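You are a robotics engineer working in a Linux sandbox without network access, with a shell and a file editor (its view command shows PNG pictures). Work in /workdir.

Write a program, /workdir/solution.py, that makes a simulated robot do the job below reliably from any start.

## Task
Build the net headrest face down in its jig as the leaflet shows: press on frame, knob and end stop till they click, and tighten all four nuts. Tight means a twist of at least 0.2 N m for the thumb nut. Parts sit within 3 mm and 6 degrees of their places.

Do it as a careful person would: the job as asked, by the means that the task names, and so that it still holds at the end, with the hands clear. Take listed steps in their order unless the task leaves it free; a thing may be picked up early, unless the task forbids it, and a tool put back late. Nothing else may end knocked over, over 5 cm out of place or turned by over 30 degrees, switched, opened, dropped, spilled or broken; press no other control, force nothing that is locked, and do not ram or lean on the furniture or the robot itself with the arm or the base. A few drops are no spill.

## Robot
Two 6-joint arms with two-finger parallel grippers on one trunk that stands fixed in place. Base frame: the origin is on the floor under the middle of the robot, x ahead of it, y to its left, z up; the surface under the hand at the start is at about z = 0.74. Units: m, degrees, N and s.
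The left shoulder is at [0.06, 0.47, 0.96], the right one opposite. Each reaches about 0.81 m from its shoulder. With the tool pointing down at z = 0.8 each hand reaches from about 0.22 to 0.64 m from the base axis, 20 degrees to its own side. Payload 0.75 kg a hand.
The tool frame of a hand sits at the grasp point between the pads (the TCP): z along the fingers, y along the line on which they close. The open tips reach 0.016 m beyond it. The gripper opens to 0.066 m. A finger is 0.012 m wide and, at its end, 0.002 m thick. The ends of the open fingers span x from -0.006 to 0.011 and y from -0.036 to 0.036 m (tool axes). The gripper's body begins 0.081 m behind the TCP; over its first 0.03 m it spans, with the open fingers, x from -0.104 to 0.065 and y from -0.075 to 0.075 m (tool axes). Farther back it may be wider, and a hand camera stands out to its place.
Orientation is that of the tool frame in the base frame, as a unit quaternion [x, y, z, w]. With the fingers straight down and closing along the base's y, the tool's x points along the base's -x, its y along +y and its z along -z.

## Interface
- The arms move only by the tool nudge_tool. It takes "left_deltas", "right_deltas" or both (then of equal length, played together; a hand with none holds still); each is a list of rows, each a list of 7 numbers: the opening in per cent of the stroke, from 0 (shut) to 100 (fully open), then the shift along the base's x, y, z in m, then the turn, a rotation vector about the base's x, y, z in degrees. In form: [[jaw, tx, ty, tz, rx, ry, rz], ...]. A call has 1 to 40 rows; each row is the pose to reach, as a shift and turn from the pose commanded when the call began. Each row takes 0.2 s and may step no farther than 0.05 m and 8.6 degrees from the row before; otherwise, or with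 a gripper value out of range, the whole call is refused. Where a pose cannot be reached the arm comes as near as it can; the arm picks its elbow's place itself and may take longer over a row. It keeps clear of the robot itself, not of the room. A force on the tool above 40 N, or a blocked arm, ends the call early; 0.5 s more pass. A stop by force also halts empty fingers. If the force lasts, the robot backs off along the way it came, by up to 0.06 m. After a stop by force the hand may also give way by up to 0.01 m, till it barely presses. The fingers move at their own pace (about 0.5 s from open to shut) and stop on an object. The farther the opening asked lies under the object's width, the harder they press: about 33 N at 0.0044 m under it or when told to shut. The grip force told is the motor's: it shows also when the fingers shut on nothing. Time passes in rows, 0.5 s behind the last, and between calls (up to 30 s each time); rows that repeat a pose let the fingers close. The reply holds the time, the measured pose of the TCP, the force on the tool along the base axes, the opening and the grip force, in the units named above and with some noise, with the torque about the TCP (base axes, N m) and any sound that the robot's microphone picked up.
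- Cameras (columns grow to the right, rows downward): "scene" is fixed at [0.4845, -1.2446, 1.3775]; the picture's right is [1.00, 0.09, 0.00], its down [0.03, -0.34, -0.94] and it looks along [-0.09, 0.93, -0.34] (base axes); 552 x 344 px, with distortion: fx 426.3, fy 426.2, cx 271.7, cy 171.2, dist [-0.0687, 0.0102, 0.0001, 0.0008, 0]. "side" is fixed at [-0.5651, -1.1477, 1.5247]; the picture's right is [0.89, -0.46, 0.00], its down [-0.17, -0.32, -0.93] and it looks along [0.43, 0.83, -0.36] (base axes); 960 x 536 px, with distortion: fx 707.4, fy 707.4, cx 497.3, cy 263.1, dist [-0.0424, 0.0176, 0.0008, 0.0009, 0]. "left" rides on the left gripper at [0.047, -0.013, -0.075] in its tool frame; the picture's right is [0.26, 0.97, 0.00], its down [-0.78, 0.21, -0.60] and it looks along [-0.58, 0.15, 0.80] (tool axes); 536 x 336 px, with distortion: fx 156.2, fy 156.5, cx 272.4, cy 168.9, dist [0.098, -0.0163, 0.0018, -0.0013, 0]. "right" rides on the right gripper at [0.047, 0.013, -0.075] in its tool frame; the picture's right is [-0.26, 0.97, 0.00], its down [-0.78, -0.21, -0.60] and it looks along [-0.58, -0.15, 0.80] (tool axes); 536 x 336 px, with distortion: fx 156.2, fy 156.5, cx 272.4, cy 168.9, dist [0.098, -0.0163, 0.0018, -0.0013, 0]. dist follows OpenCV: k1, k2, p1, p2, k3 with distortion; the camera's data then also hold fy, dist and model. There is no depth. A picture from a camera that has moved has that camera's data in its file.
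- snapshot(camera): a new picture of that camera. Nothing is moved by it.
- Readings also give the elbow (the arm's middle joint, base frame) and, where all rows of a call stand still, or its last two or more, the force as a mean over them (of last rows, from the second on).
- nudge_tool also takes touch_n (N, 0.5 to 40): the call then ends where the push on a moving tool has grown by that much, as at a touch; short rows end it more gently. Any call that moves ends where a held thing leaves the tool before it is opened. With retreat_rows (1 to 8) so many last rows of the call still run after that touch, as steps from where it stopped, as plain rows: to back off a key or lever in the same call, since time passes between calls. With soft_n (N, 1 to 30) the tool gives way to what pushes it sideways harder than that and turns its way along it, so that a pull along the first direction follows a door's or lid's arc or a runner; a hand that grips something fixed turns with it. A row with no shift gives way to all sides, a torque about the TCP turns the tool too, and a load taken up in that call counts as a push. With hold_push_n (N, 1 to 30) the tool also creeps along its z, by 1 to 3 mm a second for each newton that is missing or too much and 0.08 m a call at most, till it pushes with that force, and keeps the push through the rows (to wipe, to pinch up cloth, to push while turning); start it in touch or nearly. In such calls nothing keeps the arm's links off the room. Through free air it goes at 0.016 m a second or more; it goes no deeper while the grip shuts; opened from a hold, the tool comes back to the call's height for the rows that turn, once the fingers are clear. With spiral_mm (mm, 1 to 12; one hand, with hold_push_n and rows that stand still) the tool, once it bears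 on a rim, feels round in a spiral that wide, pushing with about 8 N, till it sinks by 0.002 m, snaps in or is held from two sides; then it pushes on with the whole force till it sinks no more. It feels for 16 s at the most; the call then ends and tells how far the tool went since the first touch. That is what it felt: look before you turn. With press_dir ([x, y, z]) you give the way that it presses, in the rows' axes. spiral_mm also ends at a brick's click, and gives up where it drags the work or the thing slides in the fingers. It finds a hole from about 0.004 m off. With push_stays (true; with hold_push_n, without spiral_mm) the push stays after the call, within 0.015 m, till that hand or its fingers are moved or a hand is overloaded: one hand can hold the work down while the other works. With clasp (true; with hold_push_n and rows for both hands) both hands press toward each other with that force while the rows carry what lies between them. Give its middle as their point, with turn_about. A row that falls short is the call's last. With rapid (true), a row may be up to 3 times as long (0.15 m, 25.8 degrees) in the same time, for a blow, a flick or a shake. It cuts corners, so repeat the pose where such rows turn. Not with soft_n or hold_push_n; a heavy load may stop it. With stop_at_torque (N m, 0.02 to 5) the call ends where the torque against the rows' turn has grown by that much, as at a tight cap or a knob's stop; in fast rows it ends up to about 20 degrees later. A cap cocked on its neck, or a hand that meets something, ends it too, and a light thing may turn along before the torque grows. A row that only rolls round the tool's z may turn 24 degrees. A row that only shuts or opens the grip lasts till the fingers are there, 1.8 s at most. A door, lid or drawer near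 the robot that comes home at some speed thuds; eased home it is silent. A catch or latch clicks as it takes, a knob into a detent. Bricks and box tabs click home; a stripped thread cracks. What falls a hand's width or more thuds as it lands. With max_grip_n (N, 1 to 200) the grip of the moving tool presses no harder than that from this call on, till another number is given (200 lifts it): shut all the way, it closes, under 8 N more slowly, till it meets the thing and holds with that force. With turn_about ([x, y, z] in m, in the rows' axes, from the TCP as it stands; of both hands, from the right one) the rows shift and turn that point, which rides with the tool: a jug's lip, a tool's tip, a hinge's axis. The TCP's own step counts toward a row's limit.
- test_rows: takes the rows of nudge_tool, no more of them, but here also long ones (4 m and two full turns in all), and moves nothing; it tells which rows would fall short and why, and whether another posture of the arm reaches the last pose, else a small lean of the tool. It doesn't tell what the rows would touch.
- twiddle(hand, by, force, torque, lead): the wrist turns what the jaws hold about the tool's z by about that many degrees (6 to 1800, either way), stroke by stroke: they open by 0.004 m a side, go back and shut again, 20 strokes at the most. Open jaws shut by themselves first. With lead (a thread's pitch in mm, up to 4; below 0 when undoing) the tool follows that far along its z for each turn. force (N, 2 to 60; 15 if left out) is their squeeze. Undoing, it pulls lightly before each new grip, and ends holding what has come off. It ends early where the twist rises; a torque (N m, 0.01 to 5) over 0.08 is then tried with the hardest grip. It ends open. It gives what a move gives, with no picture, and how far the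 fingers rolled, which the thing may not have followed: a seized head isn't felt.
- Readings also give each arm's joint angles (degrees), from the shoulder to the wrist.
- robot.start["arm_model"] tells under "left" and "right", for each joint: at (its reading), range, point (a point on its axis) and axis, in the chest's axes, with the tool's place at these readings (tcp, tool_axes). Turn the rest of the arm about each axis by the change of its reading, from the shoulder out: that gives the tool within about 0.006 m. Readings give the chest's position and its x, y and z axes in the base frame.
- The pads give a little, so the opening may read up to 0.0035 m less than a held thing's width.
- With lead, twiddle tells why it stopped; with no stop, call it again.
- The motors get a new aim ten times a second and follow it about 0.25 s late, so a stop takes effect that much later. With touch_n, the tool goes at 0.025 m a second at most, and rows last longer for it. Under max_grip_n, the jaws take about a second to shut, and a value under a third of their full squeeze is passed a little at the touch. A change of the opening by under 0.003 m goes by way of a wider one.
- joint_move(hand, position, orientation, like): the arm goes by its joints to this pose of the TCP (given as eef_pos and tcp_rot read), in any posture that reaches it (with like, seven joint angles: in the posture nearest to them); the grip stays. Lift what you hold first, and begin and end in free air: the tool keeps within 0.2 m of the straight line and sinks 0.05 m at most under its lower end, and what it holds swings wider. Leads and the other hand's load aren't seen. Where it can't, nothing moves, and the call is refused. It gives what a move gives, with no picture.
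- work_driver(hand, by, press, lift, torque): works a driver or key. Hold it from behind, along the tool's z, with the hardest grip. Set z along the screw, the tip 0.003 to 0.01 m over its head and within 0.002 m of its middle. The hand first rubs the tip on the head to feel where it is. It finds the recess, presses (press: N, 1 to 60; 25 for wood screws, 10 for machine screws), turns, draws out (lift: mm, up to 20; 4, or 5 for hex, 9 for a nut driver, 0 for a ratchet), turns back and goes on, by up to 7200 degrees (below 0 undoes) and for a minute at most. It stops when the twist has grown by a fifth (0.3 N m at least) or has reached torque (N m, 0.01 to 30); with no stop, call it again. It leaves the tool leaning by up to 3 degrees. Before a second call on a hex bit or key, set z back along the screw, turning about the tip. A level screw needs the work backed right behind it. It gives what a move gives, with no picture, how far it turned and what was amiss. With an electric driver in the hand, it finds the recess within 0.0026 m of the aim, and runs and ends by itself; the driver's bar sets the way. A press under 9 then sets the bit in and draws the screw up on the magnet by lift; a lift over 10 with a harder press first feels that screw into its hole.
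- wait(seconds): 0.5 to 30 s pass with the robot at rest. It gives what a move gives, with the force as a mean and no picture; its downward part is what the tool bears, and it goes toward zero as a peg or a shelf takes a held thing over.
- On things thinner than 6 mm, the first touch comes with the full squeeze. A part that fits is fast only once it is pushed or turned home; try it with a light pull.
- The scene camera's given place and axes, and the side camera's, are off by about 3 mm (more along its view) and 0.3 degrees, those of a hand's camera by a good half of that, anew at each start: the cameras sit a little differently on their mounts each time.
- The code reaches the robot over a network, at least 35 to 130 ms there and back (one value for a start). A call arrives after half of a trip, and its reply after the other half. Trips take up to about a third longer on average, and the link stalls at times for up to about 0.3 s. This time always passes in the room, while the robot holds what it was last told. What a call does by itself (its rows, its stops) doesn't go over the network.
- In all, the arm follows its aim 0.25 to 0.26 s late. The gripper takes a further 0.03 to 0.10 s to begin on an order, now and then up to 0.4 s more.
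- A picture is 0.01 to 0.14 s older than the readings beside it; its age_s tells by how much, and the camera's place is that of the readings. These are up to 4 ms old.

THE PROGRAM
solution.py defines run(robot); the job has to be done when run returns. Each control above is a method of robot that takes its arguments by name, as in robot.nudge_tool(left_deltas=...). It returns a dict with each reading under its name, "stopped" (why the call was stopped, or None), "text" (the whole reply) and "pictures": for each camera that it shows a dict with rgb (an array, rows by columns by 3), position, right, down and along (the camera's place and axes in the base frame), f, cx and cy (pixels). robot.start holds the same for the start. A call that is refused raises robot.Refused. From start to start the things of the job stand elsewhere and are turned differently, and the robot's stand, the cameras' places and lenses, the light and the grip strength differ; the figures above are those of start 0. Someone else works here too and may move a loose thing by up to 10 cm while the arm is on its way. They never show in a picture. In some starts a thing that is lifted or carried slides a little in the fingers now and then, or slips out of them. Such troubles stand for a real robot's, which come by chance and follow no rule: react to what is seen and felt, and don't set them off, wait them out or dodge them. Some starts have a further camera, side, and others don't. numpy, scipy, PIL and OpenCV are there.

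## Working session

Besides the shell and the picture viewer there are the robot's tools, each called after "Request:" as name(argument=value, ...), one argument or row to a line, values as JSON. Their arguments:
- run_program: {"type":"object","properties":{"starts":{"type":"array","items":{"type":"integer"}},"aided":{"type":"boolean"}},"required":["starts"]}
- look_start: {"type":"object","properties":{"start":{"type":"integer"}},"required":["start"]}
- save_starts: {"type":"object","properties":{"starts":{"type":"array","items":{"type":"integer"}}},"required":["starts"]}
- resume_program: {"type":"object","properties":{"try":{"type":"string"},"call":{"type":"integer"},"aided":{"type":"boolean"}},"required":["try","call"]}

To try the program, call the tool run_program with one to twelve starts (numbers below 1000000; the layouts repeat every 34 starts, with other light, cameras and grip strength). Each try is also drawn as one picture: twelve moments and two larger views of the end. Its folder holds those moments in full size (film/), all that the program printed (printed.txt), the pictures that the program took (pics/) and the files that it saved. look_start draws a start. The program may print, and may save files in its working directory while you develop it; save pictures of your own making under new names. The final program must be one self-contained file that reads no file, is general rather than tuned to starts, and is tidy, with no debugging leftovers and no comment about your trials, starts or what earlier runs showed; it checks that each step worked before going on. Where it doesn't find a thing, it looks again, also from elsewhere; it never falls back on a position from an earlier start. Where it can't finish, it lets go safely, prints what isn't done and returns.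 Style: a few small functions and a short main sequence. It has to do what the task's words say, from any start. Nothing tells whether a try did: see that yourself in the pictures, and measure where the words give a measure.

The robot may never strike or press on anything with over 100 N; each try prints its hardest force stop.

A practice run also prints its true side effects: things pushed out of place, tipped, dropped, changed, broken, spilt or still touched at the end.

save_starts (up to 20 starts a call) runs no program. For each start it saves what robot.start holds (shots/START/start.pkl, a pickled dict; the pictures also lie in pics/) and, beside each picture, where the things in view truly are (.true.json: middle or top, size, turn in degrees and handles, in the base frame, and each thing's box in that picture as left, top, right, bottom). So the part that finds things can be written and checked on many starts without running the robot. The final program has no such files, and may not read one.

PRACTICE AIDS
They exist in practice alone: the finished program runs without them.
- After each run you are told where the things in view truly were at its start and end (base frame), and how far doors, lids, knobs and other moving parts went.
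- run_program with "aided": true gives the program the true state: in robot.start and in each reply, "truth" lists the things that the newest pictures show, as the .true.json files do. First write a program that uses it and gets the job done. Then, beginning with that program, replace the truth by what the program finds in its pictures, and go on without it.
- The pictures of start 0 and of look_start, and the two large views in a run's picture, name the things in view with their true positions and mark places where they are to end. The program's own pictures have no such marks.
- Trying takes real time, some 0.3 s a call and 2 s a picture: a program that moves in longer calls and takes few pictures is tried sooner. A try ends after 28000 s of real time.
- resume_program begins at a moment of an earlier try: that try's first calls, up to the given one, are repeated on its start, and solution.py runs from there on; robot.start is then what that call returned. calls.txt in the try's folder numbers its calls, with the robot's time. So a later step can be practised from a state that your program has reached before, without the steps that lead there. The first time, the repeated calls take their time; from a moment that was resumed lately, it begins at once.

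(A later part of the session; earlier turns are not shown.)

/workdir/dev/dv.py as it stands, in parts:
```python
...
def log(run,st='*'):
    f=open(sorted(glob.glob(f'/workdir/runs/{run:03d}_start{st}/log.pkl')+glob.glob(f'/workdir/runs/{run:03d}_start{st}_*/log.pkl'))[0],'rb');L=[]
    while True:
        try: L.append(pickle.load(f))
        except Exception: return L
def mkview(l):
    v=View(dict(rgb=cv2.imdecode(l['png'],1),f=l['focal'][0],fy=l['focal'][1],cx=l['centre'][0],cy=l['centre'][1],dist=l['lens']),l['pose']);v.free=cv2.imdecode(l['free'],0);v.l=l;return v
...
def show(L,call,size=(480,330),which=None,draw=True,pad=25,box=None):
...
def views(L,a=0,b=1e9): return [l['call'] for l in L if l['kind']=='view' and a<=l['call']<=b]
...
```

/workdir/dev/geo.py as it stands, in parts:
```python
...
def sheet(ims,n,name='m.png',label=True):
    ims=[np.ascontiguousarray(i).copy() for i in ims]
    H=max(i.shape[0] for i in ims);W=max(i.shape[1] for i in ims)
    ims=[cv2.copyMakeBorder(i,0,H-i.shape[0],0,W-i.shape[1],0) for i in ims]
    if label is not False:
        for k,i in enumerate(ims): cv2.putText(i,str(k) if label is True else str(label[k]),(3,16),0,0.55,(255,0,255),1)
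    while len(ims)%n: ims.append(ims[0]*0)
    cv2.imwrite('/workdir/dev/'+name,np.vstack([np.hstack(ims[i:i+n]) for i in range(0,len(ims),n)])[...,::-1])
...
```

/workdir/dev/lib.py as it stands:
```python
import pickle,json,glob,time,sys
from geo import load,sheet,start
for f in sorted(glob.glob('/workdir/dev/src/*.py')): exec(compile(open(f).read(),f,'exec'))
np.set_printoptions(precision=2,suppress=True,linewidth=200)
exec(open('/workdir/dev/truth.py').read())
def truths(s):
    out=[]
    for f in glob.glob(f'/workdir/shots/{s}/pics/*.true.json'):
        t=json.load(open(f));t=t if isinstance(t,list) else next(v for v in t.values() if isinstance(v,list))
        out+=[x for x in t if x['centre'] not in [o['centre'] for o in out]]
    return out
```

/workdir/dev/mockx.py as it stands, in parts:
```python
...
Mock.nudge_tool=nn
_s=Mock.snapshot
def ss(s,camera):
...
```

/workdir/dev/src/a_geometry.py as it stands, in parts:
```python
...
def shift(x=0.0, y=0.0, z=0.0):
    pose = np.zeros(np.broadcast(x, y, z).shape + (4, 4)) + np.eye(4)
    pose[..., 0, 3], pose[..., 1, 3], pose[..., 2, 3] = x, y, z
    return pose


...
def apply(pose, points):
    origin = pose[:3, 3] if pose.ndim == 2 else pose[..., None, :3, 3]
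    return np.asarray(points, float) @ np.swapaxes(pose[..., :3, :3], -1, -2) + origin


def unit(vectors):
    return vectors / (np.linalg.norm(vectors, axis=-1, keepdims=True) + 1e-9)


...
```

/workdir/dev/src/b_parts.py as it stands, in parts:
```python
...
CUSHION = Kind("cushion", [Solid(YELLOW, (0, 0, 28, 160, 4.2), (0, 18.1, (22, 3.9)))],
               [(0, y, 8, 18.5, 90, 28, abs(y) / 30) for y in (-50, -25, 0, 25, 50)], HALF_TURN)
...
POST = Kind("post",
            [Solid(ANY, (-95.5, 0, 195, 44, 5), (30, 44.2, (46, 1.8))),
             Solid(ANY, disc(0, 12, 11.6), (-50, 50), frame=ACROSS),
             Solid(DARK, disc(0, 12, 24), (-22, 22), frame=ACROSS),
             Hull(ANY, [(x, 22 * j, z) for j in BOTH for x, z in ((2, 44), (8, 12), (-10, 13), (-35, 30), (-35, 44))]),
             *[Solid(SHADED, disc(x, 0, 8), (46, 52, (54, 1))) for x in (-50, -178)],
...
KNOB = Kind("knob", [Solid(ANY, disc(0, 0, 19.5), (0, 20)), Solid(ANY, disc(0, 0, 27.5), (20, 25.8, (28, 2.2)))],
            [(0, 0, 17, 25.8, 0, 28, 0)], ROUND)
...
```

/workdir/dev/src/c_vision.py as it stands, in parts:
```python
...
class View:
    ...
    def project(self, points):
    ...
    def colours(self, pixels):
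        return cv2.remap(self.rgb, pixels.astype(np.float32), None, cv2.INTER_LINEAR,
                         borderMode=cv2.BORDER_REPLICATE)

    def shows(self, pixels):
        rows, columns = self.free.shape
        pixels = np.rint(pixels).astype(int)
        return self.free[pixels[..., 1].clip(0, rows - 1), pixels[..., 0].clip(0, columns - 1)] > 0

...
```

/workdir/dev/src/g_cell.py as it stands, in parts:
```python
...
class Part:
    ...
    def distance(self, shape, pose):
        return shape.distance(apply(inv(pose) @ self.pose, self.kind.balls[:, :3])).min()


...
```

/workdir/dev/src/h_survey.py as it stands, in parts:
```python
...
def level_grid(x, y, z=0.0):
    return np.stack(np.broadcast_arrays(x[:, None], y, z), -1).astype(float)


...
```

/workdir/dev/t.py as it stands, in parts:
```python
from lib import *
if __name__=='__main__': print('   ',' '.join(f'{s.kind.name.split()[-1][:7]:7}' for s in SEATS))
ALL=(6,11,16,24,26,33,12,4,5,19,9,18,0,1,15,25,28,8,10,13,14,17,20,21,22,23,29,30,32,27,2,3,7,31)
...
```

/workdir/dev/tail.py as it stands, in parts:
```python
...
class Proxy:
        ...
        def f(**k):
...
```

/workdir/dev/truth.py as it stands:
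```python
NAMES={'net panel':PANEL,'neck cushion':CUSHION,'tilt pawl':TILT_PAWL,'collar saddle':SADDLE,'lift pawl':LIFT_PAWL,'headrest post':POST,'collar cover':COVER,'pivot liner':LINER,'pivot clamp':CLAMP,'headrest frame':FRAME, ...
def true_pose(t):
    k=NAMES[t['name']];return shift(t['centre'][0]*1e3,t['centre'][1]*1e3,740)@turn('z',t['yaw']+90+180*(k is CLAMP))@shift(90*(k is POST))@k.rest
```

Request:
run_program(
  starts=[1,4,15,18,24,26,28,29,31,36],
  aided=true,
)

```text
start 1: the program ran to its end; ended at 149 s after 61 calls; force stops 0; side effects: none; picture: runs/022_start1/film.png
truly, at the start (base frame, m): net panel middle [0.513, 0.188, 0.751], turned -178.0 degrees; neck cushion middle [0.506, -0.34, 0.751], turned -2.0 degrees; tilt pawl middle [0.318, -0.426, 0.747], turned -80.0 degrees; collar saddle middle [0.523, -0.256, 0.77], turned 13.0 degrees; lift pawl middle [0.356, -0.323, 0.746], turned -87.0 degrees; headrest post middle [0.483, -0.425, 0.752], turned -90.0 degrees; collar cover middle [0.39, -0.236, 0.746], turned 177.0 degrees; pivot liner middle [0.643, -0.237, 0.748], turned 107.0 degrees; pivot clamp middle [0.316, 0.103, 0.746], turned 69.0 degrees; pivot liner middle [0.265, -0.111, 0.748], turned 63.0 degrees; pivot clamp middle [0.28, -0.223, 0.746], turned -147.0 degrees; headrest frame middle [0.593, 0.408, 0.769], turned 24.0 degrees; coat knob middle [0.276, 0.255, 0.754], turned 124.0 degrees; end stop middle [0.281, -0.339, 0.747], turned -32.0 degrees; thumb nut middle [0.359, 0.293, 0.747], turned -16.0 degrees; thumb nut middle [0.312, -0.046, 0.747], turned -173.0 degrees
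truly, at the end (base frame, m): net panel middle [0.513, 0.188, 0.751], turned -178.0 degrees; neck cushion middle [0.506, -0.34, 0.751], turned -2.0 degrees; tilt pawl middle [0.318, -0.426, 0.747], turned -80.0 degrees; collar saddle middle [0.523, -0.256, 0.77], turned 13.0 degrees; lift pawl middle [0.356, -0.323, 0.746], turned -87.0 degrees; headrest post middle [0.483, -0.425, 0.752], turned -90.0 degrees; collar cover middle [0.39, -0.236, 0.746], turned 177.0 degrees; pivot liner middle [0.643, -0.237, 0.748], turned 107.0 degrees; pivot clamp middle [0.316, 0.103, 0.746], turned 69.0 degrees; pivot liner middle [0.265, -0.111, 0.748], turned 63.0 degrees; pivot clamp middle [0.28, -0.223, 0.746], turned -147.0 degrees; headrest frame middle [0.593, 0.408, 0.769], turned 24.0 degrees; coat knob middle [0.276, 0.255, 0.754], turned 124.0 degrees; end stop middle [0.281, -0.339, 0.747], turned -32.0 degrees; thumb nut middle [0.359, 0.293, 0.747], turned -16.0 degrees; thumb nut middle [0.312, -0.046, 0.747], turned -173.0 degrees

start 4: the program ran to its end; ended at 152 s after 61 calls; force stops 0; side effects: none; picture: runs/022_start4/film.png
truly, at the start (base frame, m): net panel middle [0.52, 0.385, 0.751], turned 2.0 degrees; neck cushion middle [0.574, -0.159, 0.751], turned 3.0 degrees; tilt pawl middle [0.387, -0.329, 0.747], turned -78.0 degrees; collar saddle middle [0.649, -0.093, 0.77], turned 1.0 degrees; lift pawl middle [0.38, -0.156, 0.746], turned -87.0 degrees; headrest post middle [0.533, -0.275, 0.752], turned -90.0 degrees; collar cover middle [0.426, -0.095, 0.746], turned -5.0 degrees; pivot liner middle [0.423, 0.024, 0.748], turned 15.0 degrees; pivot clamp middle [0.346, 0.059, 0.746], turned -85.0 degrees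; pivot liner middle [0.318, -0.352, 0.748], turned 49.0 degrees; pivot clamp middle [0.446, 0.28, 0.746], turned -107.0 degrees; headrest frame middle [0.519, 0.594, 0.769], turned -3.0 degrees; coat knob middle [0.382, 0.237, 0.754], turned 78.0 degrees; end stop middle [0.455, -0.184, 0.747], turned 16.0 degrees; thumb nut middle [0.328, 0.204, 0.747], turned -167.0 degrees; thumb nut middle [0.303, -0.158, 0.747], turned -92.0 degrees
truly, at the end (base frame, m): net panel middle [0.52, 0.385, 0.751], turned 2.0 degrees; neck cushion middle [0.574, -0.159, 0.751], turned 3.0 degrees; tilt pawl middle [0.387, -0.329, 0.747], turned -78.0 degrees; collar saddle middle [0.649, -0.093, 0.77], turned 1.0 degrees; lift pawl middle [0.38, -0.156, 0.746], turned -87.0 degrees; headrest post middle [0.533, -0.275, 0.752], turned -90.0 degrees; collar cover middle [0.426, -0.095, 0.746], turned -5.0 degrees; pivot liner middle [0.423, 0.024, 0.748], turned 15.0 degrees; pivot clamp middle [0.346, 0.059, 0.746], turned -85.0 degrees; pivot liner middle [0.318, -0.352, 0.748], turned 49.0 degrees; pivot clamp middle [0.446, 0.28, 0.746], turned -107.0 degrees; headrest frame middle [0.519, 0.594, 0.769], turned -3.0 degrees; coat knob middle [0.382, 0.237, 0.754], turned 78.0 degrees; end stop middle [0.455, -0.184, 0.747], turned 16.0 degrees; thumb nut middle [0.328, 0.204, 0.747], turned -167.0 degrees; thumb nut middle [0.303, -0.158, 0.747], turned -92.0 degrees

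start 15: the program ran to its end; ended at 145 s after 64 calls; force stops 0; side effects: none; picture: runs/022_start15/film.png
truly, at the start (base frame, m): net panel middle [0.503, 0.196, 0.751], turned 3.0 degrees; neck cushion middle [0.394, -0.546, 0.751], turned -156.0 degrees; tilt pawl middle [0.33, -0.397, 0.747], turned 33.0 degrees; collar saddle middle [0.589, -0.255, 0.77], turned -179.0 degrees; lift pawl middle [0.357, -0.291, 0.746], turned 172.0 degrees; headrest post middle [0.483, -0.425, 0.752], turned -90.0 degrees; collar cover middle [0.453, -0.275, 0.746], turned 82.0 degrees; pivot liner middle [0.339, -0.207, 0.748], turned 101.0 degrees; pivot clamp middle [0.321, -0.095, 0.746], turned 144.0 degrees; pivot liner middle [0.439, -0.183, 0.748], turned -115.0 degrees; pivot clamp middle [0.358, 0.094, 0.746], turned 172.0 degrees; headrest frame middle [0.469, 0.448, 0.769], turned -59.0 degrees; coat knob middle [0.29, 0.19, 0.754], turned 7.0 degrees; end stop middle [0.379, -0.131, 0.747], turned -40.0 degrees; thumb nut middle [0.314, 0.029, 0.747], turned -108.0 degrees; thumb nut middle [0.283, -0.351, 0.747], turned -77.0 degrees
truly, at the end (base frame, m): net panel middle [0.503, 0.196, 0.751], turned 3.0 degrees; neck cushion middle [0.394, -0.546, 0.751], turned -156.0 degrees; tilt pawl middle [0.33, -0.397, 0.747], turned 33.0 degrees; collar saddle middle [0.589, -0.255, 0.77], turned -179.0 degrees; lift pawl middle [0.357, -0.291, 0.746], turned 172.0 degrees; headrest post middle [0.483, -0.425, 0.752], turned -90.0 degrees; collar cover middle [0.453, -0.275, 0.746], turned 82.0 degrees; pivot liner middle [0.339, -0.207, 0.748], turned 101.0 degrees; pivot clamp middle [0.321, -0.095, 0.746], turned 144.0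 degrees; pivot liner middle [0.439, -0.183, 0.748], turned -115.0 degrees; pivot clamp middle [0.358, 0.094, 0.746], turned 172.0 degrees; headrest frame middle [0.469, 0.448, 0.769], turned -59.0 degrees; coat knob middle [0.29, 0.19, 0.754], turned 7.0 degrees; end stop middle [0.379, -0.131, 0.747], turned -40.0 degrees; thumb nut middle [0.314, 0.029, 0.747], turned -108.0 degrees; thumb nut middle [0.283, -0.351, 0.747], turned -77.0 degrees

start 18: the program ran to its end; ended at 134 s after 59 calls; force stops 0; side effects: none; picture: runs/022_start18/film.png
truly, at the start (base frame, m): net panel middle [0.58, 0.34, 0.751], turned -176.0 degrees; neck cushion middle [0.636, -0.245, 0.751], turned 0.0 degrees; tilt pawl middle [0.467, -0.443, 0.747], turned 156.0 degrees; collar saddle middle [0.658, -0.149, 0.77], turned -85.0 degrees; lift pawl middle [0.372, -0.317, 0.746], turned 17.0 degrees; headrest post middle [0.533, -0.325, 0.752], turned -90.0 degrees; collar cover middle [0.37, -0.146, 0.746], turned 175.0 degrees; pivot liner middle [0.483, -0.159, 0.748], turned -116.0 degrees; pivot clamp middle [0.341, 0.324, 0.746], turned -31.0 degrees; pivot liner middle [0.332, -0.211, 0.748], turned 80.0 degrees; pivot clamp middle [0.337, 0.129, 0.746], turned 98.0 degrees; headrest frame middle [0.598, 0.551, 0.769], turned -1.0 degrees; coat knob middle [0.403, 0.304, 0.754], turned -13.0 degrees; end stop middle [0.406, -0.237, 0.747], turned -34.0 degrees; thumb nut middle [0.459, 0.229, 0.747], turned -73.0 degrees; thumb nut middle [0.436, -0.083, 0.747], turned 22.0 degrees
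truly, at the end (base frame, m): net panel middle [0.58, 0.34, 0.751], turned -176.0 degrees; neck cushion middle [0.636, -0.245, 0.751], turned 0.0 degrees; tilt pawl middle [0.467, -0.443, 0.747], turned 156.0 degrees; collar saddle middle [0.658, -0.149, 0.77], turned -85.0 degrees; lift pawl middle [0.372, -0.317, 0.746], turned 17.0 degrees; headrest post middle [0.533, -0.325, 0.752], turned -90.0 degrees; collar cover middle [0.37, -0.146, 0.746], turned 175.0 degrees; pivot liner middle [0.483, -0.159, 0.748], turned -116.0 degrees; pivot clamp middle [0.341, 0.324, 0.746], turned -31.0 degrees; pivot liner middle [0.332, -0.211, 0.748], turned 80.0 degrees; pivot clamp middle [0.337, 0.129, 0.746], turned 98.0 degrees; headrest frame middle [0.598, 0.551, 0.769], turned -1.0 degrees; coat knob middle [0.403, 0.304, 0.754], turned -13.0 degrees; end stop middle [0.406, -0.237, 0.747], turned -34.0 degrees; thumb nut middle [0.459, 0.229, 0.747], turned -73.0 degrees; thumb nut middle [0.436, -0.083, 0.747], turned 22.0 degrees

start 24: the program ran to its end; ended at 138 s after 60 calls; force stops 0; side effects: none; picture: runs/022_start24/film.png
truly, at the start (base frame, m): net panel middle [0.473, 0.312, 0.751], turned -5.0 degrees; neck cushion middle [0.456, -0.223, 0.751], turned 6.0 degrees; tilt pawl middle [0.228, -0.16, 0.747], turned 60.0 degrees; collar saddle middle [0.544, -0.141, 0.771], turned -12.0 degrees; lift pawl middle [0.392, -0.441, 0.746], turned 78.0 degrees; headrest post middle [0.433, -0.325, 0.752], turned -90.0 degrees; collar cover middle [0.338, -0.14, 0.746], turned -164.0 degrees; pivot liner middle [0.24, -0.227, 0.748], turned 32.0 degrees; pivot clamp middle [0.593, 0.072, 0.746], turned -70.0 degrees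; pivot liner middle [0.3, -0.024, 0.748], turned 10.0 degrees; pivot clamp middle [0.249, 0.075, 0.746], turned 57.0 degrees; headrest frame middle [0.49, 0.52, 0.769], turned 13.0 degrees; coat knob middle [0.259, 0.369, 0.754], turned 28.0 degrees; end stop middle [0.253, -0.334, 0.747], turned -131.0 degrees; thumb nut middle [0.32, 0.206, 0.747], turned 62.0 degrees; thumb nut middle [0.276, -0.071, 0.747], turned 76.0 degrees
truly, at the end (base frame, m): net panel middle [0.473, 0.312, 0.751], turned -5.0 degrees; neck cushion middle [0.456, -0.223, 0.751], turned 6.0 degrees; tilt pawl middle [0.228, -0.16, 0.747], turned 60.0 degrees; collar saddle middle [0.544, -0.141, 0.771], turned -12.0 degrees; lift pawl middle [0.392, -0.441, 0.746], turned 78.0 degrees; headrest post middle [0.433, -0.325, 0.752], turned -90.0 degrees; collar cover middle [0.338, -0.14, 0.746], turned -164.0 degrees; pivot liner middle [0.24, -0.227, 0.748], turned 32.0 degrees; pivot clamp middle [0.593, 0.072, 0.746], turned -70.0 degrees; pivot liner middle [0.3, -0.024, 0.748], turned 10.0 degrees; pivot clamp middle [0.249, 0.075, 0.746], turned 57.0 degrees; headrest frame middle [0.49, 0.52, 0.769], turned 13.0 degrees; coat knob middle [0.259, 0.369, 0.754], turned 28.0 degrees; end stop middle [0.253, -0.334, 0.747], turned -131.0 degrees; thumb nut middle [0.276, -0.071, 0.747], turned 76.0 degrees; thumb nut middle [0.271, 0.167, 0.747], turned -163.0 degrees

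start 26: the program ran to its end; ended at 142 s after 60 calls; force stops 0; side effects: none; picture: runs/022_start26/film.png
truly, at the start (base frame, m): net panel middle [0.481, 0.257, 0.751], turned 0.0 degrees; neck cushion middle [0.51, -0.28, 0.751], turned 0.0 degrees; tilt pawl middle [0.358, -0.094, 0.747], turned 50.0 degrees; collar saddle middle [0.538, -0.196, 0.77], turned -27.0 degrees; lift pawl middle [0.257, -0.214, 0.746], turned 11.0 degrees; headrest post middle [0.433, -0.375, 0.752], turned -90.0 degrees; collar cover middle [0.394, -0.187, 0.746], turned 16.0 degrees; pivot liner middle [0.359, 0.168, 0.748], turned -61.0 degrees; pivot clamp middle [0.301, 0.162, 0.746], turned 23.0 degrees; pivot liner middle [0.243, 0.026, 0.748], turned 14.0 degrees; pivot clamp middle [0.606, 0.013, 0.746], turned -69.0 degrees; headrest frame middle [0.441, 0.48, 0.769], turned 37.0 degrees; coat knob middle [0.278, 0.245, 0.754], turned -97.0 degrees; end stop middle [0.276, 0.078, 0.747], turned -58.0 degrees; thumb nut middle [0.268, 0.296, 0.747], turned -163.0 degrees; thumb nut middle [0.257, -0.097, 0.747], turned -76.0 degrees
truly, at the end (base frame, m): net panel middle [0.481, 0.257, 0.751], turned 0.0 degrees; neck cushion middle [0.51, -0.28, 0.751], turned 0.0 degrees; tilt pawl middle [0.358, -0.094, 0.747], turned 50.0 degrees; collar saddle middle [0.538, -0.196, 0.77], turned -27.0 degrees; lift pawl middle [0.257, -0.214, 0.746], turned 11.0 degrees; headrest post middle [0.433, -0.375, 0.752], turned -90.0 degrees; collar cover middle [0.394, -0.187, 0.746], turned 16.0 degrees; pivot liner middle [0.359, 0.168, 0.748], turned -61.0 degrees; pivot clamp middle [0.301, 0.162, 0.746], turned 23.0 degrees; pivot liner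 middle [0.243, 0.026, 0.748], turned 14.0 degrees; pivot clamp middle [0.606, 0.013, 0.746], turned -69.0 degrees; headrest frame middle [0.441, 0.48, 0.769], turned 37.0 degrees; coat knob middle [0.278, 0.245, 0.754], turned -97.0 degrees; end stop middle [0.276, 0.078, 0.747], turned -58.0 degrees; thumb nut middle [0.268, 0.296, 0.747], turned -163.0 degrees; thumb nut middle [0.257, -0.097, 0.747], turned -76.0 degrees

start 28: the program ran to its end; ended at 138 s after 59 calls; force stops 0; side effects: none; picture: runs/022_start28/film.png
truly, at the start (base frame, m): net panel middle [0.48, 0.2, 0.751], turned 7.0 degrees; neck cushion middle [0.57, -0.322, 0.751], turned 16.0 degrees; tilt pawl middle [0.438, -0.156, 0.747], turned 144.0 degrees; collar saddle middle [0.572, -0.22, 0.77], turned -153.0 degrees; lift pawl middle [0.327, -0.384, 0.746], turned 177.0 degrees; headrest post middle [0.483, -0.425, 0.752], turned -90.0 degrees; collar cover middle [0.355, -0.246, 0.746], turned -131.0 degrees; pivot liner middle [0.635, -0.125, 0.748], turned -43.0 degrees; pivot clamp middle [0.309, -0.039, 0.746], turned -180.0 degrees; pivot liner middle [0.322, -0.488, 0.748], turned 60.0 degrees; pivot clamp middle [0.281, 0.258, 0.746], turned -128.0 degrees; headrest frame middle [0.531, 0.419, 0.769], turned -147.0 degrees; coat knob middle [0.325, 0.072, 0.754], turned -107.0 degrees; end stop middle [0.254, -0.241, 0.747], turned -115.0 degrees; thumb nut middle [0.267, 0.02, 0.747], turned -140.0 degrees; thumb nut middle [0.297, -0.122, 0.747], turned -9.0 degrees
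truly, at the end (base frame, m): net panel middle [0.48, 0.2, 0.751], turned 7.0 degrees; neck cushion middle [0.57, -0.322, 0.751], turned 16.0 degrees; tilt pawl middle [0.438, -0.156, 0.747], turned 144.0 degrees; collar saddle middle [0.572, -0.22, 0.77], turned -153.0 degrees; lift pawl middle [0.327, -0.384, 0.746], turned 177.0 degrees; headrest post middle [0.483, -0.425, 0.752], turned -90.0 degrees; collar cover middle [0.355, -0.246, 0.746], turned -131.0 degrees; pivot clamp middle [0.309, -0.039, 0.746], turned -180.0 degrees; pivot liner middle [0.322, -0.488, 0.748], turned 60.0 degrees; pivot clamp middle [0.281, 0.258, 0.746], turned -128.0 degrees; headrest frame middle [0.531, 0.419, 0.769], turned -147.0 degrees; coat knob middle [0.325, 0.072, 0.754], turned -107.0 degrees; end stop middle [0.254, -0.241, 0.747], turned -115.0 degrees; thumb nut middle [0.297, -0.122, 0.747], turned -9.0 degrees; leaflet middle [0.786, -0.05, 0.873], turned -97.0 degrees

start 29: the program ran to its end; ended at 53 s after 43 calls; force stops 0; side effects: none; picture: runs/022_start29/film.png
truly, at the start (base frame, m): net panel middle [0.484, 0.255, 0.751], turned -3.0 degrees; neck cushion middle [0.627, -0.27, 0.751], turned -11.0 degrees; tilt pawl middle [0.395, -0.423, 0.747], turned 178.0 degrees; collar saddle middle [0.586, -0.171, 0.77], turned 3.0 degrees; lift pawl middle [0.458, -0.275, 0.746], turned -93.0 degrees; headrest post middle [0.533, -0.375, 0.752], turned -90.0 degrees; collar cover middle [0.426, -0.197, 0.746], turned -4.0 degrees; pivot liner middle [0.379, -0.275, 0.748], turned 41.0 degrees; pivot clamp middle [0.428, -0.102, 0.746], turned 60.0 degrees; pivot liner middle [0.359, 0.065, 0.748], turned 20.0 degrees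; pivot clamp middle [0.303, 0.013, 0.746], turned 1.0 degrees; headrest frame middle [0.465, 0.482, 0.769], turned 25.0 degrees; coat knob middle [0.427, 0.098, 0.754], turned 11.0 degrees; end stop middle [0.388, -0.337, 0.747], turned -40.0 degrees; thumb nut middle [0.344, -0.08, 0.747], turned 131.0 degrees; thumb nut middle [0.433, 0.156, 0.747], turned -86.0 degrees
truly, at the end (base frame, m): net panel middle [0.484, 0.255, 0.751], turned -3.0 degrees; neck cushion middle [0.627, -0.27, 0.751], turned -11.0 degrees; tilt pawl middle [0.395, -0.423, 0.747], turned 178.0 degrees; collar saddle middle [0.586, -0.171, 0.77], turned 3.0 degrees; lift pawl middle [0.458, -0.275, 0.746], turned -93.0 degrees; headrest post middle [0.533, -0.375, 0.752], turned -90.0 degrees; collar cover middle [0.426, -0.197, 0.746], turned -4.0 degrees; pivot liner middle [0.379, -0.275, 0.748], turned 41.0 degrees; pivot clamp middle [0.428, -0.102, 0.746], turned 60.0 degrees; pivot liner middle [0.359, 0.065, 0.748], turned 20.0 degrees; pivot clamp middle [0.303, 0.013, 0.746], turned 1.0 degrees; headrest frame middle [0.465, 0.482, 0.769], turned 25.0 degrees; coat knob middle [0.427, 0.098, 0.754], turned 11.0 degrees; end stop middle [0.388, -0.337, 0.747], turned -40.0 degrees; thumb nut middle [0.344, -0.08, 0.747], turned 131.0 degrees; thumb nut middle [0.433, 0.156, 0.747], turned -86.0 degrees
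43 53s Traceback (most recent call last):
  File "solution.py", line 1385, in run
    try: _run(DEV['robot'])
         ~~~~^^^^^^^^^^^^^^
  File "solution.py", line 1317, in run
    for arm in cell.arms.values(): calibrate(cell,arm);note(len(cell.calibration.sightings),cell.calibration.values[:3],cell.calibration.values[cell.calibration.SLOTS[arm.hand]][:6])
                                   ~~~~~~~~~^^^^^^^^^^
  File "solution.py", line 1145, in calibrate
    raise Trouble(f"the {hand} camera doesn't make out the jig")
<run_path>.Trouble: the left camera doesn't make out the jig

start 31: the program ran to its end; ended at 137 s after 59 calls; force stops 0; side effects: none; picture: runs/022_start31/film.png
truly, at the start (base frame, m): net panel middle [0.518, 0.052, 0.751], turned -1.0 degrees; neck cushion middle [0.709, -0.482, 0.751], turned -177.0 degrees; tilt pawl middle [0.533, -0.492, 0.747], turned 31.0 degrees; collar saddle middle [0.595, -0.385, 0.771], turned -10.0 degrees; lift pawl middle [0.343, -0.403, 0.746], turned -78.0 degrees; headrest post middle [0.533, -0.575, 0.752], turned -90.0 degrees; collar cover middle [0.456, -0.388, 0.746], turned 10.0 degrees; pivot liner middle [0.353, -0.032, 0.748], turned -165.0 degrees; pivot clamp middle [0.42, -0.065, 0.746], turned -128.0 degrees; pivot liner middle [0.594, -0.444, 0.748], turned -178.0 degrees; pivot clamp middle [0.337, -0.339, 0.746], turned 51.0 degrees; headrest frame middle [0.524, 0.222, 0.769], turned 5.0 degrees; coat knob middle [0.325, 0.059, 0.754], turned 127.0 degrees; end stop middle [0.428, -0.282, 0.747], turned -45.0 degrees; thumb nut middle [0.37, -0.175, 0.747], turned 56.0 degrees; thumb nut middle [0.399, -0.682, 0.747], turned 171.0 degrees
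truly, at the end (base frame, m): net panel middle [0.518, 0.052, 0.751], turned -1.0 degrees; neck cushion middle [0.709, -0.482, 0.751], turned -177.0 degrees; tilt pawl middle [0.533, -0.492, 0.747], turned 31.0 degrees; collar saddle middle [0.595, -0.385, 0.771], turned -10.0 degrees; lift pawl middle [0.343, -0.403, 0.746], turned -78.0 degrees; headrest post middle [0.533, -0.575, 0.752], turned -90.0 degrees; collar cover middle [0.456, -0.388, 0.746], turned 10.0 degrees; pivot liner middle [0.353, -0.032, 0.748], turned -165.0 degrees; pivot clamp middle [0.42, -0.065, 0.746], turned -128.0 degrees; pivot liner middle [0.594, -0.444, 0.748], turned -178.0 degrees; pivot clamp middle [0.337, -0.339, 0.746], turned 51.0 degrees; headrest frame middle [0.524, 0.222, 0.769], turned 5.0 degrees; coat knob middle [0.325, 0.059, 0.754], turned 127.0 degrees; end stop middle [0.428, -0.282, 0.747], turned -45.0 degrees; thumb nut middle [0.37, -0.175, 0.747], turned 56.0 degrees; thumb nut middle [0.399, -0.682, 0.747], turned 171.0 degrees

start 36: the program ran to its end; ended at 151 s after 63 calls; force stops 0; side effects: none; picture: runs/022_start36/film.png
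truly, at the start (base frame, m): net panel middle [0.556, 0.202, 0.751], turned 5.0 degrees; neck cushion middle [0.59, -0.328, 0.751], turned -2.0 degrees; tilt pawl middle [0.422, -0.085, 0.747], turned 159.0 degrees; collar saddle middle [0.66, -0.21, 0.77], turned -171.0 degrees; lift pawl middle [0.411, -0.469, 0.746], turned -99.0 degrees; headrest post middle [0.583, -0.425, 0.752], turned -90.0 degrees; collar cover middle [0.449, -0.179, 0.746], turned 5.0 degrees; pivot liner middle [0.382, -0.293, 0.748], turned -86.0 degrees; pivot clamp middle [0.498, 0.079, 0.746], turned -58.0 degrees; pivot liner middle [0.567, -0.232, 0.748], turned -72.0 degrees; pivot clamp middle [0.394, 0.057, 0.746], turned -176.0 degrees; headrest frame middle [0.61, 0.41, 0.769], turned 30.0 degrees; coat knob middle [0.387, 0.129, 0.754], turned -81.0 degrees; end stop middle [0.43, -0.236, 0.747], turned -76.0 degrees; thumb nut middle [0.426, -0.005, 0.747], turned -26.0 degrees; thumb nut middle [0.687, -0.277, 0.747], turned 136.0 degrees
truly, at the end (base frame, m): net panel middle [0.556, 0.202, 0.751], turned 5.0 degrees; neck cushion middle [0.59, -0.328, 0.751], turned -2.0 degrees; tilt pawl middle [0.422, -0.085, 0.747], turned 159.0 degrees; collar saddle middle [0.66, -0.21, 0.77], turned -171.0 degrees; lift pawl middle [0.411, -0.469, 0.746], turned -99.0 degrees; headrest post middle [0.583, -0.425, 0.752], turned -90.0 degrees; collar cover middle [0.449, -0.179, 0.746], turned 5.0 degrees; pivot liner middle [0.382, -0.293, 0.748], turned -86.0 degrees; pivot clamp middle [0.498, 0.079, 0.746], turned -58.0 degrees; pivot liner middle [0.567, -0.232, 0.748], turned -72.0 degrees; pivot clamp middle [0.394, 0.057, 0.746], turned -176.0 degrees; headrest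 frame middle [0.61, 0.41, 0.769], turned 30.0 degrees; coat knob middle [0.387, 0.129, 0.754], turned -81.0 degrees; end stop middle [0.43, -0.236, 0.747], turned -76.0 degrees; thumb nut middle [0.426, -0.005, 0.747], turned -26.0 degrees; thumb nut middle [0.687, -0.277, 0.747], turned 136.0 degrees
```

```bash
cd /workdir/dev; cat > sv.py <<'EOF'
from dv import *
RUNS=[(22,s) for s in (1,4,15,18,24,26,28,31,36)]
@functools.cache
def sdata(run,s):
    L=log(run,s);k=[l for l in L if l['kind']=='survey'][0];T=list(k['truth'])
    for l in L:
        if l['kind']=='snapshot': T+=[t for t in l['r'].get('truth',[]) if all(np.abs(np.subtract(t['centre'],o['centre'])).max()>.004 for o in T)]
    j=np.array([t for t in T if t['name']=='headrest post'][0]['centre'][:2])*1e3+[47,395]
    V=[mkview(l) for l in L if l['kind']=='view' and l['call']>k['call']]
    return V,[Part(NAMES[t['name']],shift(*-j,-740)@true_pose(t)) for t in T if t['name'] in NAMES],[(np.array(t['centre'][:2])*1e3-j,t['yaw'],t['size']) for t in T if t['name']=='leaflet']
if __name__=='__main__':
  for r,s in RUNS+[(22,29)]:
    L=log(r,s);print(s,' '.join('%.0f'%(100*f['share']) for f in L if f['kind']=='fit'))
    if s!=29: V,P,F=sdata(r,s);print('   ',len(P),F)
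  L=log(22,29);sheet([show(L,c,(400,260)) for c in views(L)[-16:-13]]+[cv2.resize(v.rgb.astype('u1'),(400,260),interpolation=3) for v in sdata(22,24)[0][:9]],4)
EOF
python sv.py; cat ../runs/022_start29/notes.txt | head -4
```

```text
1 75 78 81 78 72 78 76 76 65 69 73 73 73 79 76 78 0 0 0 74 78 0 0 0
    16 []
4 78 81 83 84 81 82 78 76 75 74 80 76 79 79 76 83 0 0 91 77 81 0 0 0
    16 []
15 70 76 81 79 77 83 82 81 79 75 76 78 68 66 66 73 62 0 0 71 73 0 0 0
    16 []
18 68 76 79 78 72 76 72 79 70 76 68 75 76 74 72 76 74 73 82 70 67 69 74 75
    17 []
24 79 76 77 77 64 76 75 80 78 75 76 74 71 72 77 73 95 0 89 66 67 0 0 0
    17 []
26 75 73 75 73 64 66 68 80 73 77 78 76 71 74 74 69 0 73 76 75 71 83 76 66
    16 []
28 75 82 69 74 74 83 69 80 83 75 75 76 67 78 68 79 0 0 0 67 77 0 0 0
    18 [(array([256., -20.]), -97.0, [0.42, 0.193, 0.265])]
31 71 73 68 76 68 71 72 82 77 77 77 67 79 79 76 80 0 0 0 73 80 73 78 79
    16 []
36 74 73 72 79 76 80 81 73 72 72 74 73 71 67 63 0 0 0 72 69 80 0 0 78
    16 []
29 15 14 18 14 15 18 16 16 17 15 15 17 15 16 18 15
6 2s jig [(np.float32(0.60483557), array([ 0., 20.])), (np.float32(0.8454981), array([-20.,   0.]))]
10 9s jig [(np.float32(1.0729973), array([15., 10.])), (np.float32(1.1164709), array([-35.,  -5.]))]
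43 53s Traceback (most recent call last):
  File "solution.py", line 1385, in run
```

View /workdir/dev/m.png

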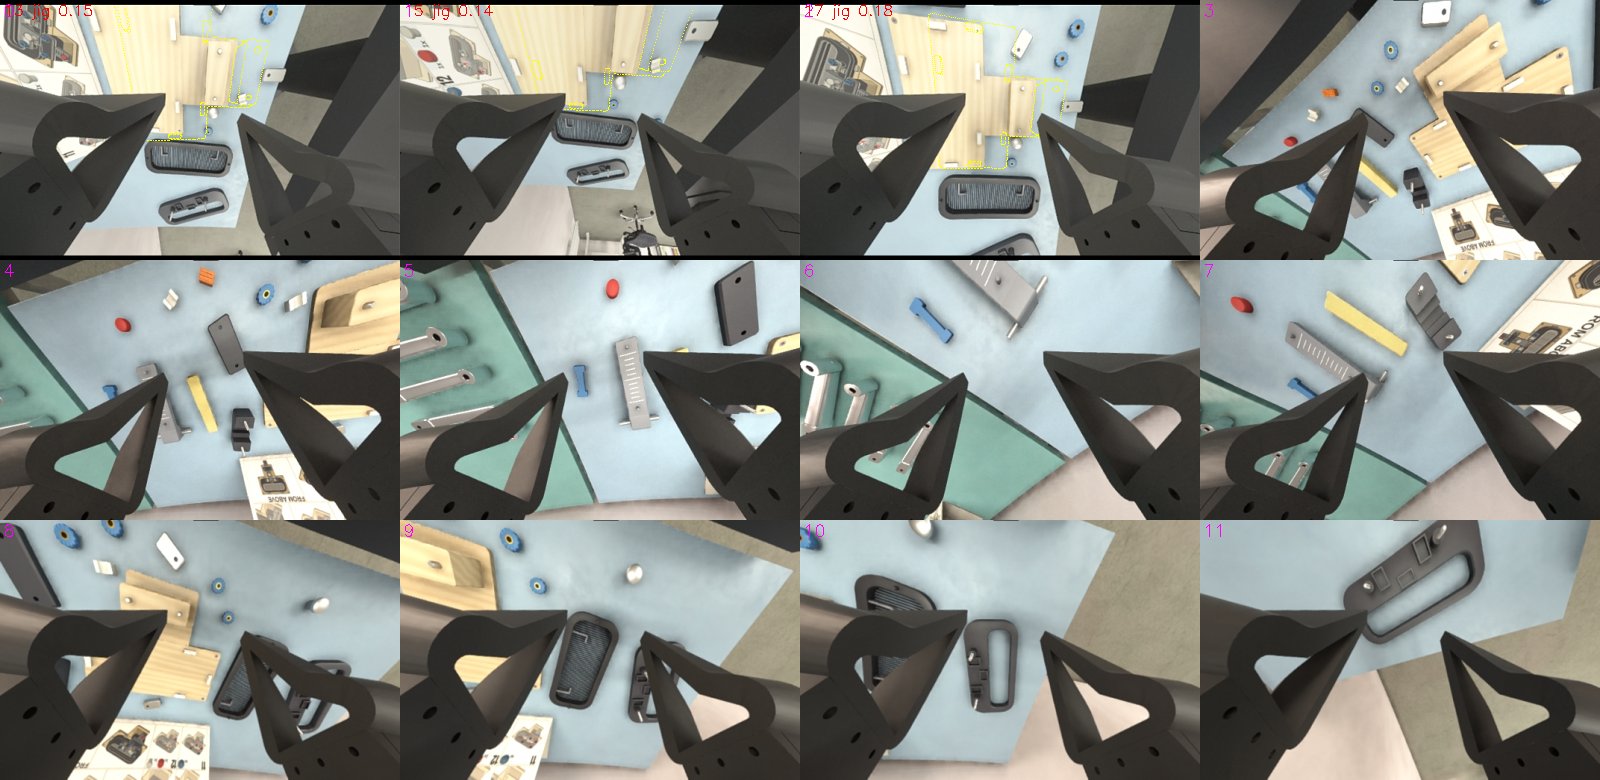

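```bash
cd /workdir/dev; cat > q.py <<'EOF'
from sv import *
def tv(v,z):
    g=level_grid(np.arange(-320,200,2.),np.arange(-560,620,2.),z);p=v.project(g);r=v.pose[:3,3]-g;d=np.linalg.norm(r,axis=-1)
    return v.colours(p),v.shows(p)*(r[...,2]/d)**6*(270/d)**2
def tc(v):
    c,w=tv(v,0);c=c[w>.05];b=(c[:,2]-c[:,0])/(c[:,2]+c[:,0]+20);return np.median(c[(b>.04)&(c[:,2]>c[:,1])&(c[:,2]>80)],0)
ims=[];C={}
for r,s in RUNS:
    V,P,_=sdata(r,s);T=[tc(v) for v in V]
    A=[tv(v,12) for v in V];im=sum(c/t*w[...,None] for (c,w),t in zip(A,T))/(sum(w for c,w in A)[...,None]+1e-9)
    ims.append((im*[130,150,175]).clip(0,255).astype('u1')[::-1,::-1])
    for p in P:
        k=p.kind;x,y=np.mgrid[-200:130:2,-140:140:2];pts=np.dstack([x,y,x*0+min(k.shape.high[2]-2,{POST:44,KNOB:26,CUSHION:20}.get(k,12))]);pts=pts[k.shape.distance(pts)<-1.5]
        for v,t in zip(V,T):
            q=v.project(apply(p.pose,pts));e=unit(v.pose[:3,3]-p.pose[:3,3])
            if v.shows(q).mean()>.9 and e[2]>.75: C.setdefault(k.name,[]).append(np.log(np.median(v.colours(q[None])[0],0)/t))
for n,c in C.items():
    c=np.array(c);f=np.c_[c.mean(1),c[:,0]-c[:,2],c[:,0]+c[:,2]-2*c[:,1]];print(n,len(c),*np.percentile(f,[3,50,97],axis=0).T)
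sheet(ims[:6],2)
EOF
python q.py
```

```text
cushion 12 [-0.11  0.04  0.1 ] [0.67 0.75 0.8 ] [-0.37 -0.33 -0.31]
tilt pawl 17 [-0.58 -0.45 -0.26] [1.08 1.4  1.5 ] [-0.15 -0.05  0.1 ]
saddle 8 [-1.09 -0.54 -0.41] [0.05 0.17 0.2 ] [0.06 0.07 0.08]
lift pawl 17 [-0.52 -0.28 -0.09] [-0.59 -0.45 -0.32] [-0.09 -0.03  0.01]
liner 31 [0.11 0.28 0.4 ] [0.14 0.24 0.28] [-0.01  0.01  0.04]
clamp 26 [0.05 0.35 0.5 ] [0.1  0.2  0.26] [0.01 0.03 0.07]
knob 11 [-0.05  0.13  0.25] [0.17 0.22 0.23] [0.01 0.03 0.04]
end stop 18 [-0.74 -0.53 -0.47] [1.09 1.16 1.26] [0.84 0.9  0.95]
thumb nut 38 [-0.52 -0.27 -0.17] [-0.46 -0.32 -0.21] [-0.07 -0.03  0.02]
net panel 6 [-1.   -0.97 -0.82] [0.16 0.19 0.2 ] [0.07 0.08 0.09]
post 8 [-0.19 -0.16 -0.08] [0.14 0.15 0.17] [0.05 0.06 0.07]
cover 21 [-0.77 -0.66 -0.43] [0.13 0.16 0.19] [0.06 0.08 0.1 ]
frame 9 [-0.89 -0.82 -0.73] [0.12 0.15 0.16] [0.07 0.09 0.11]
```

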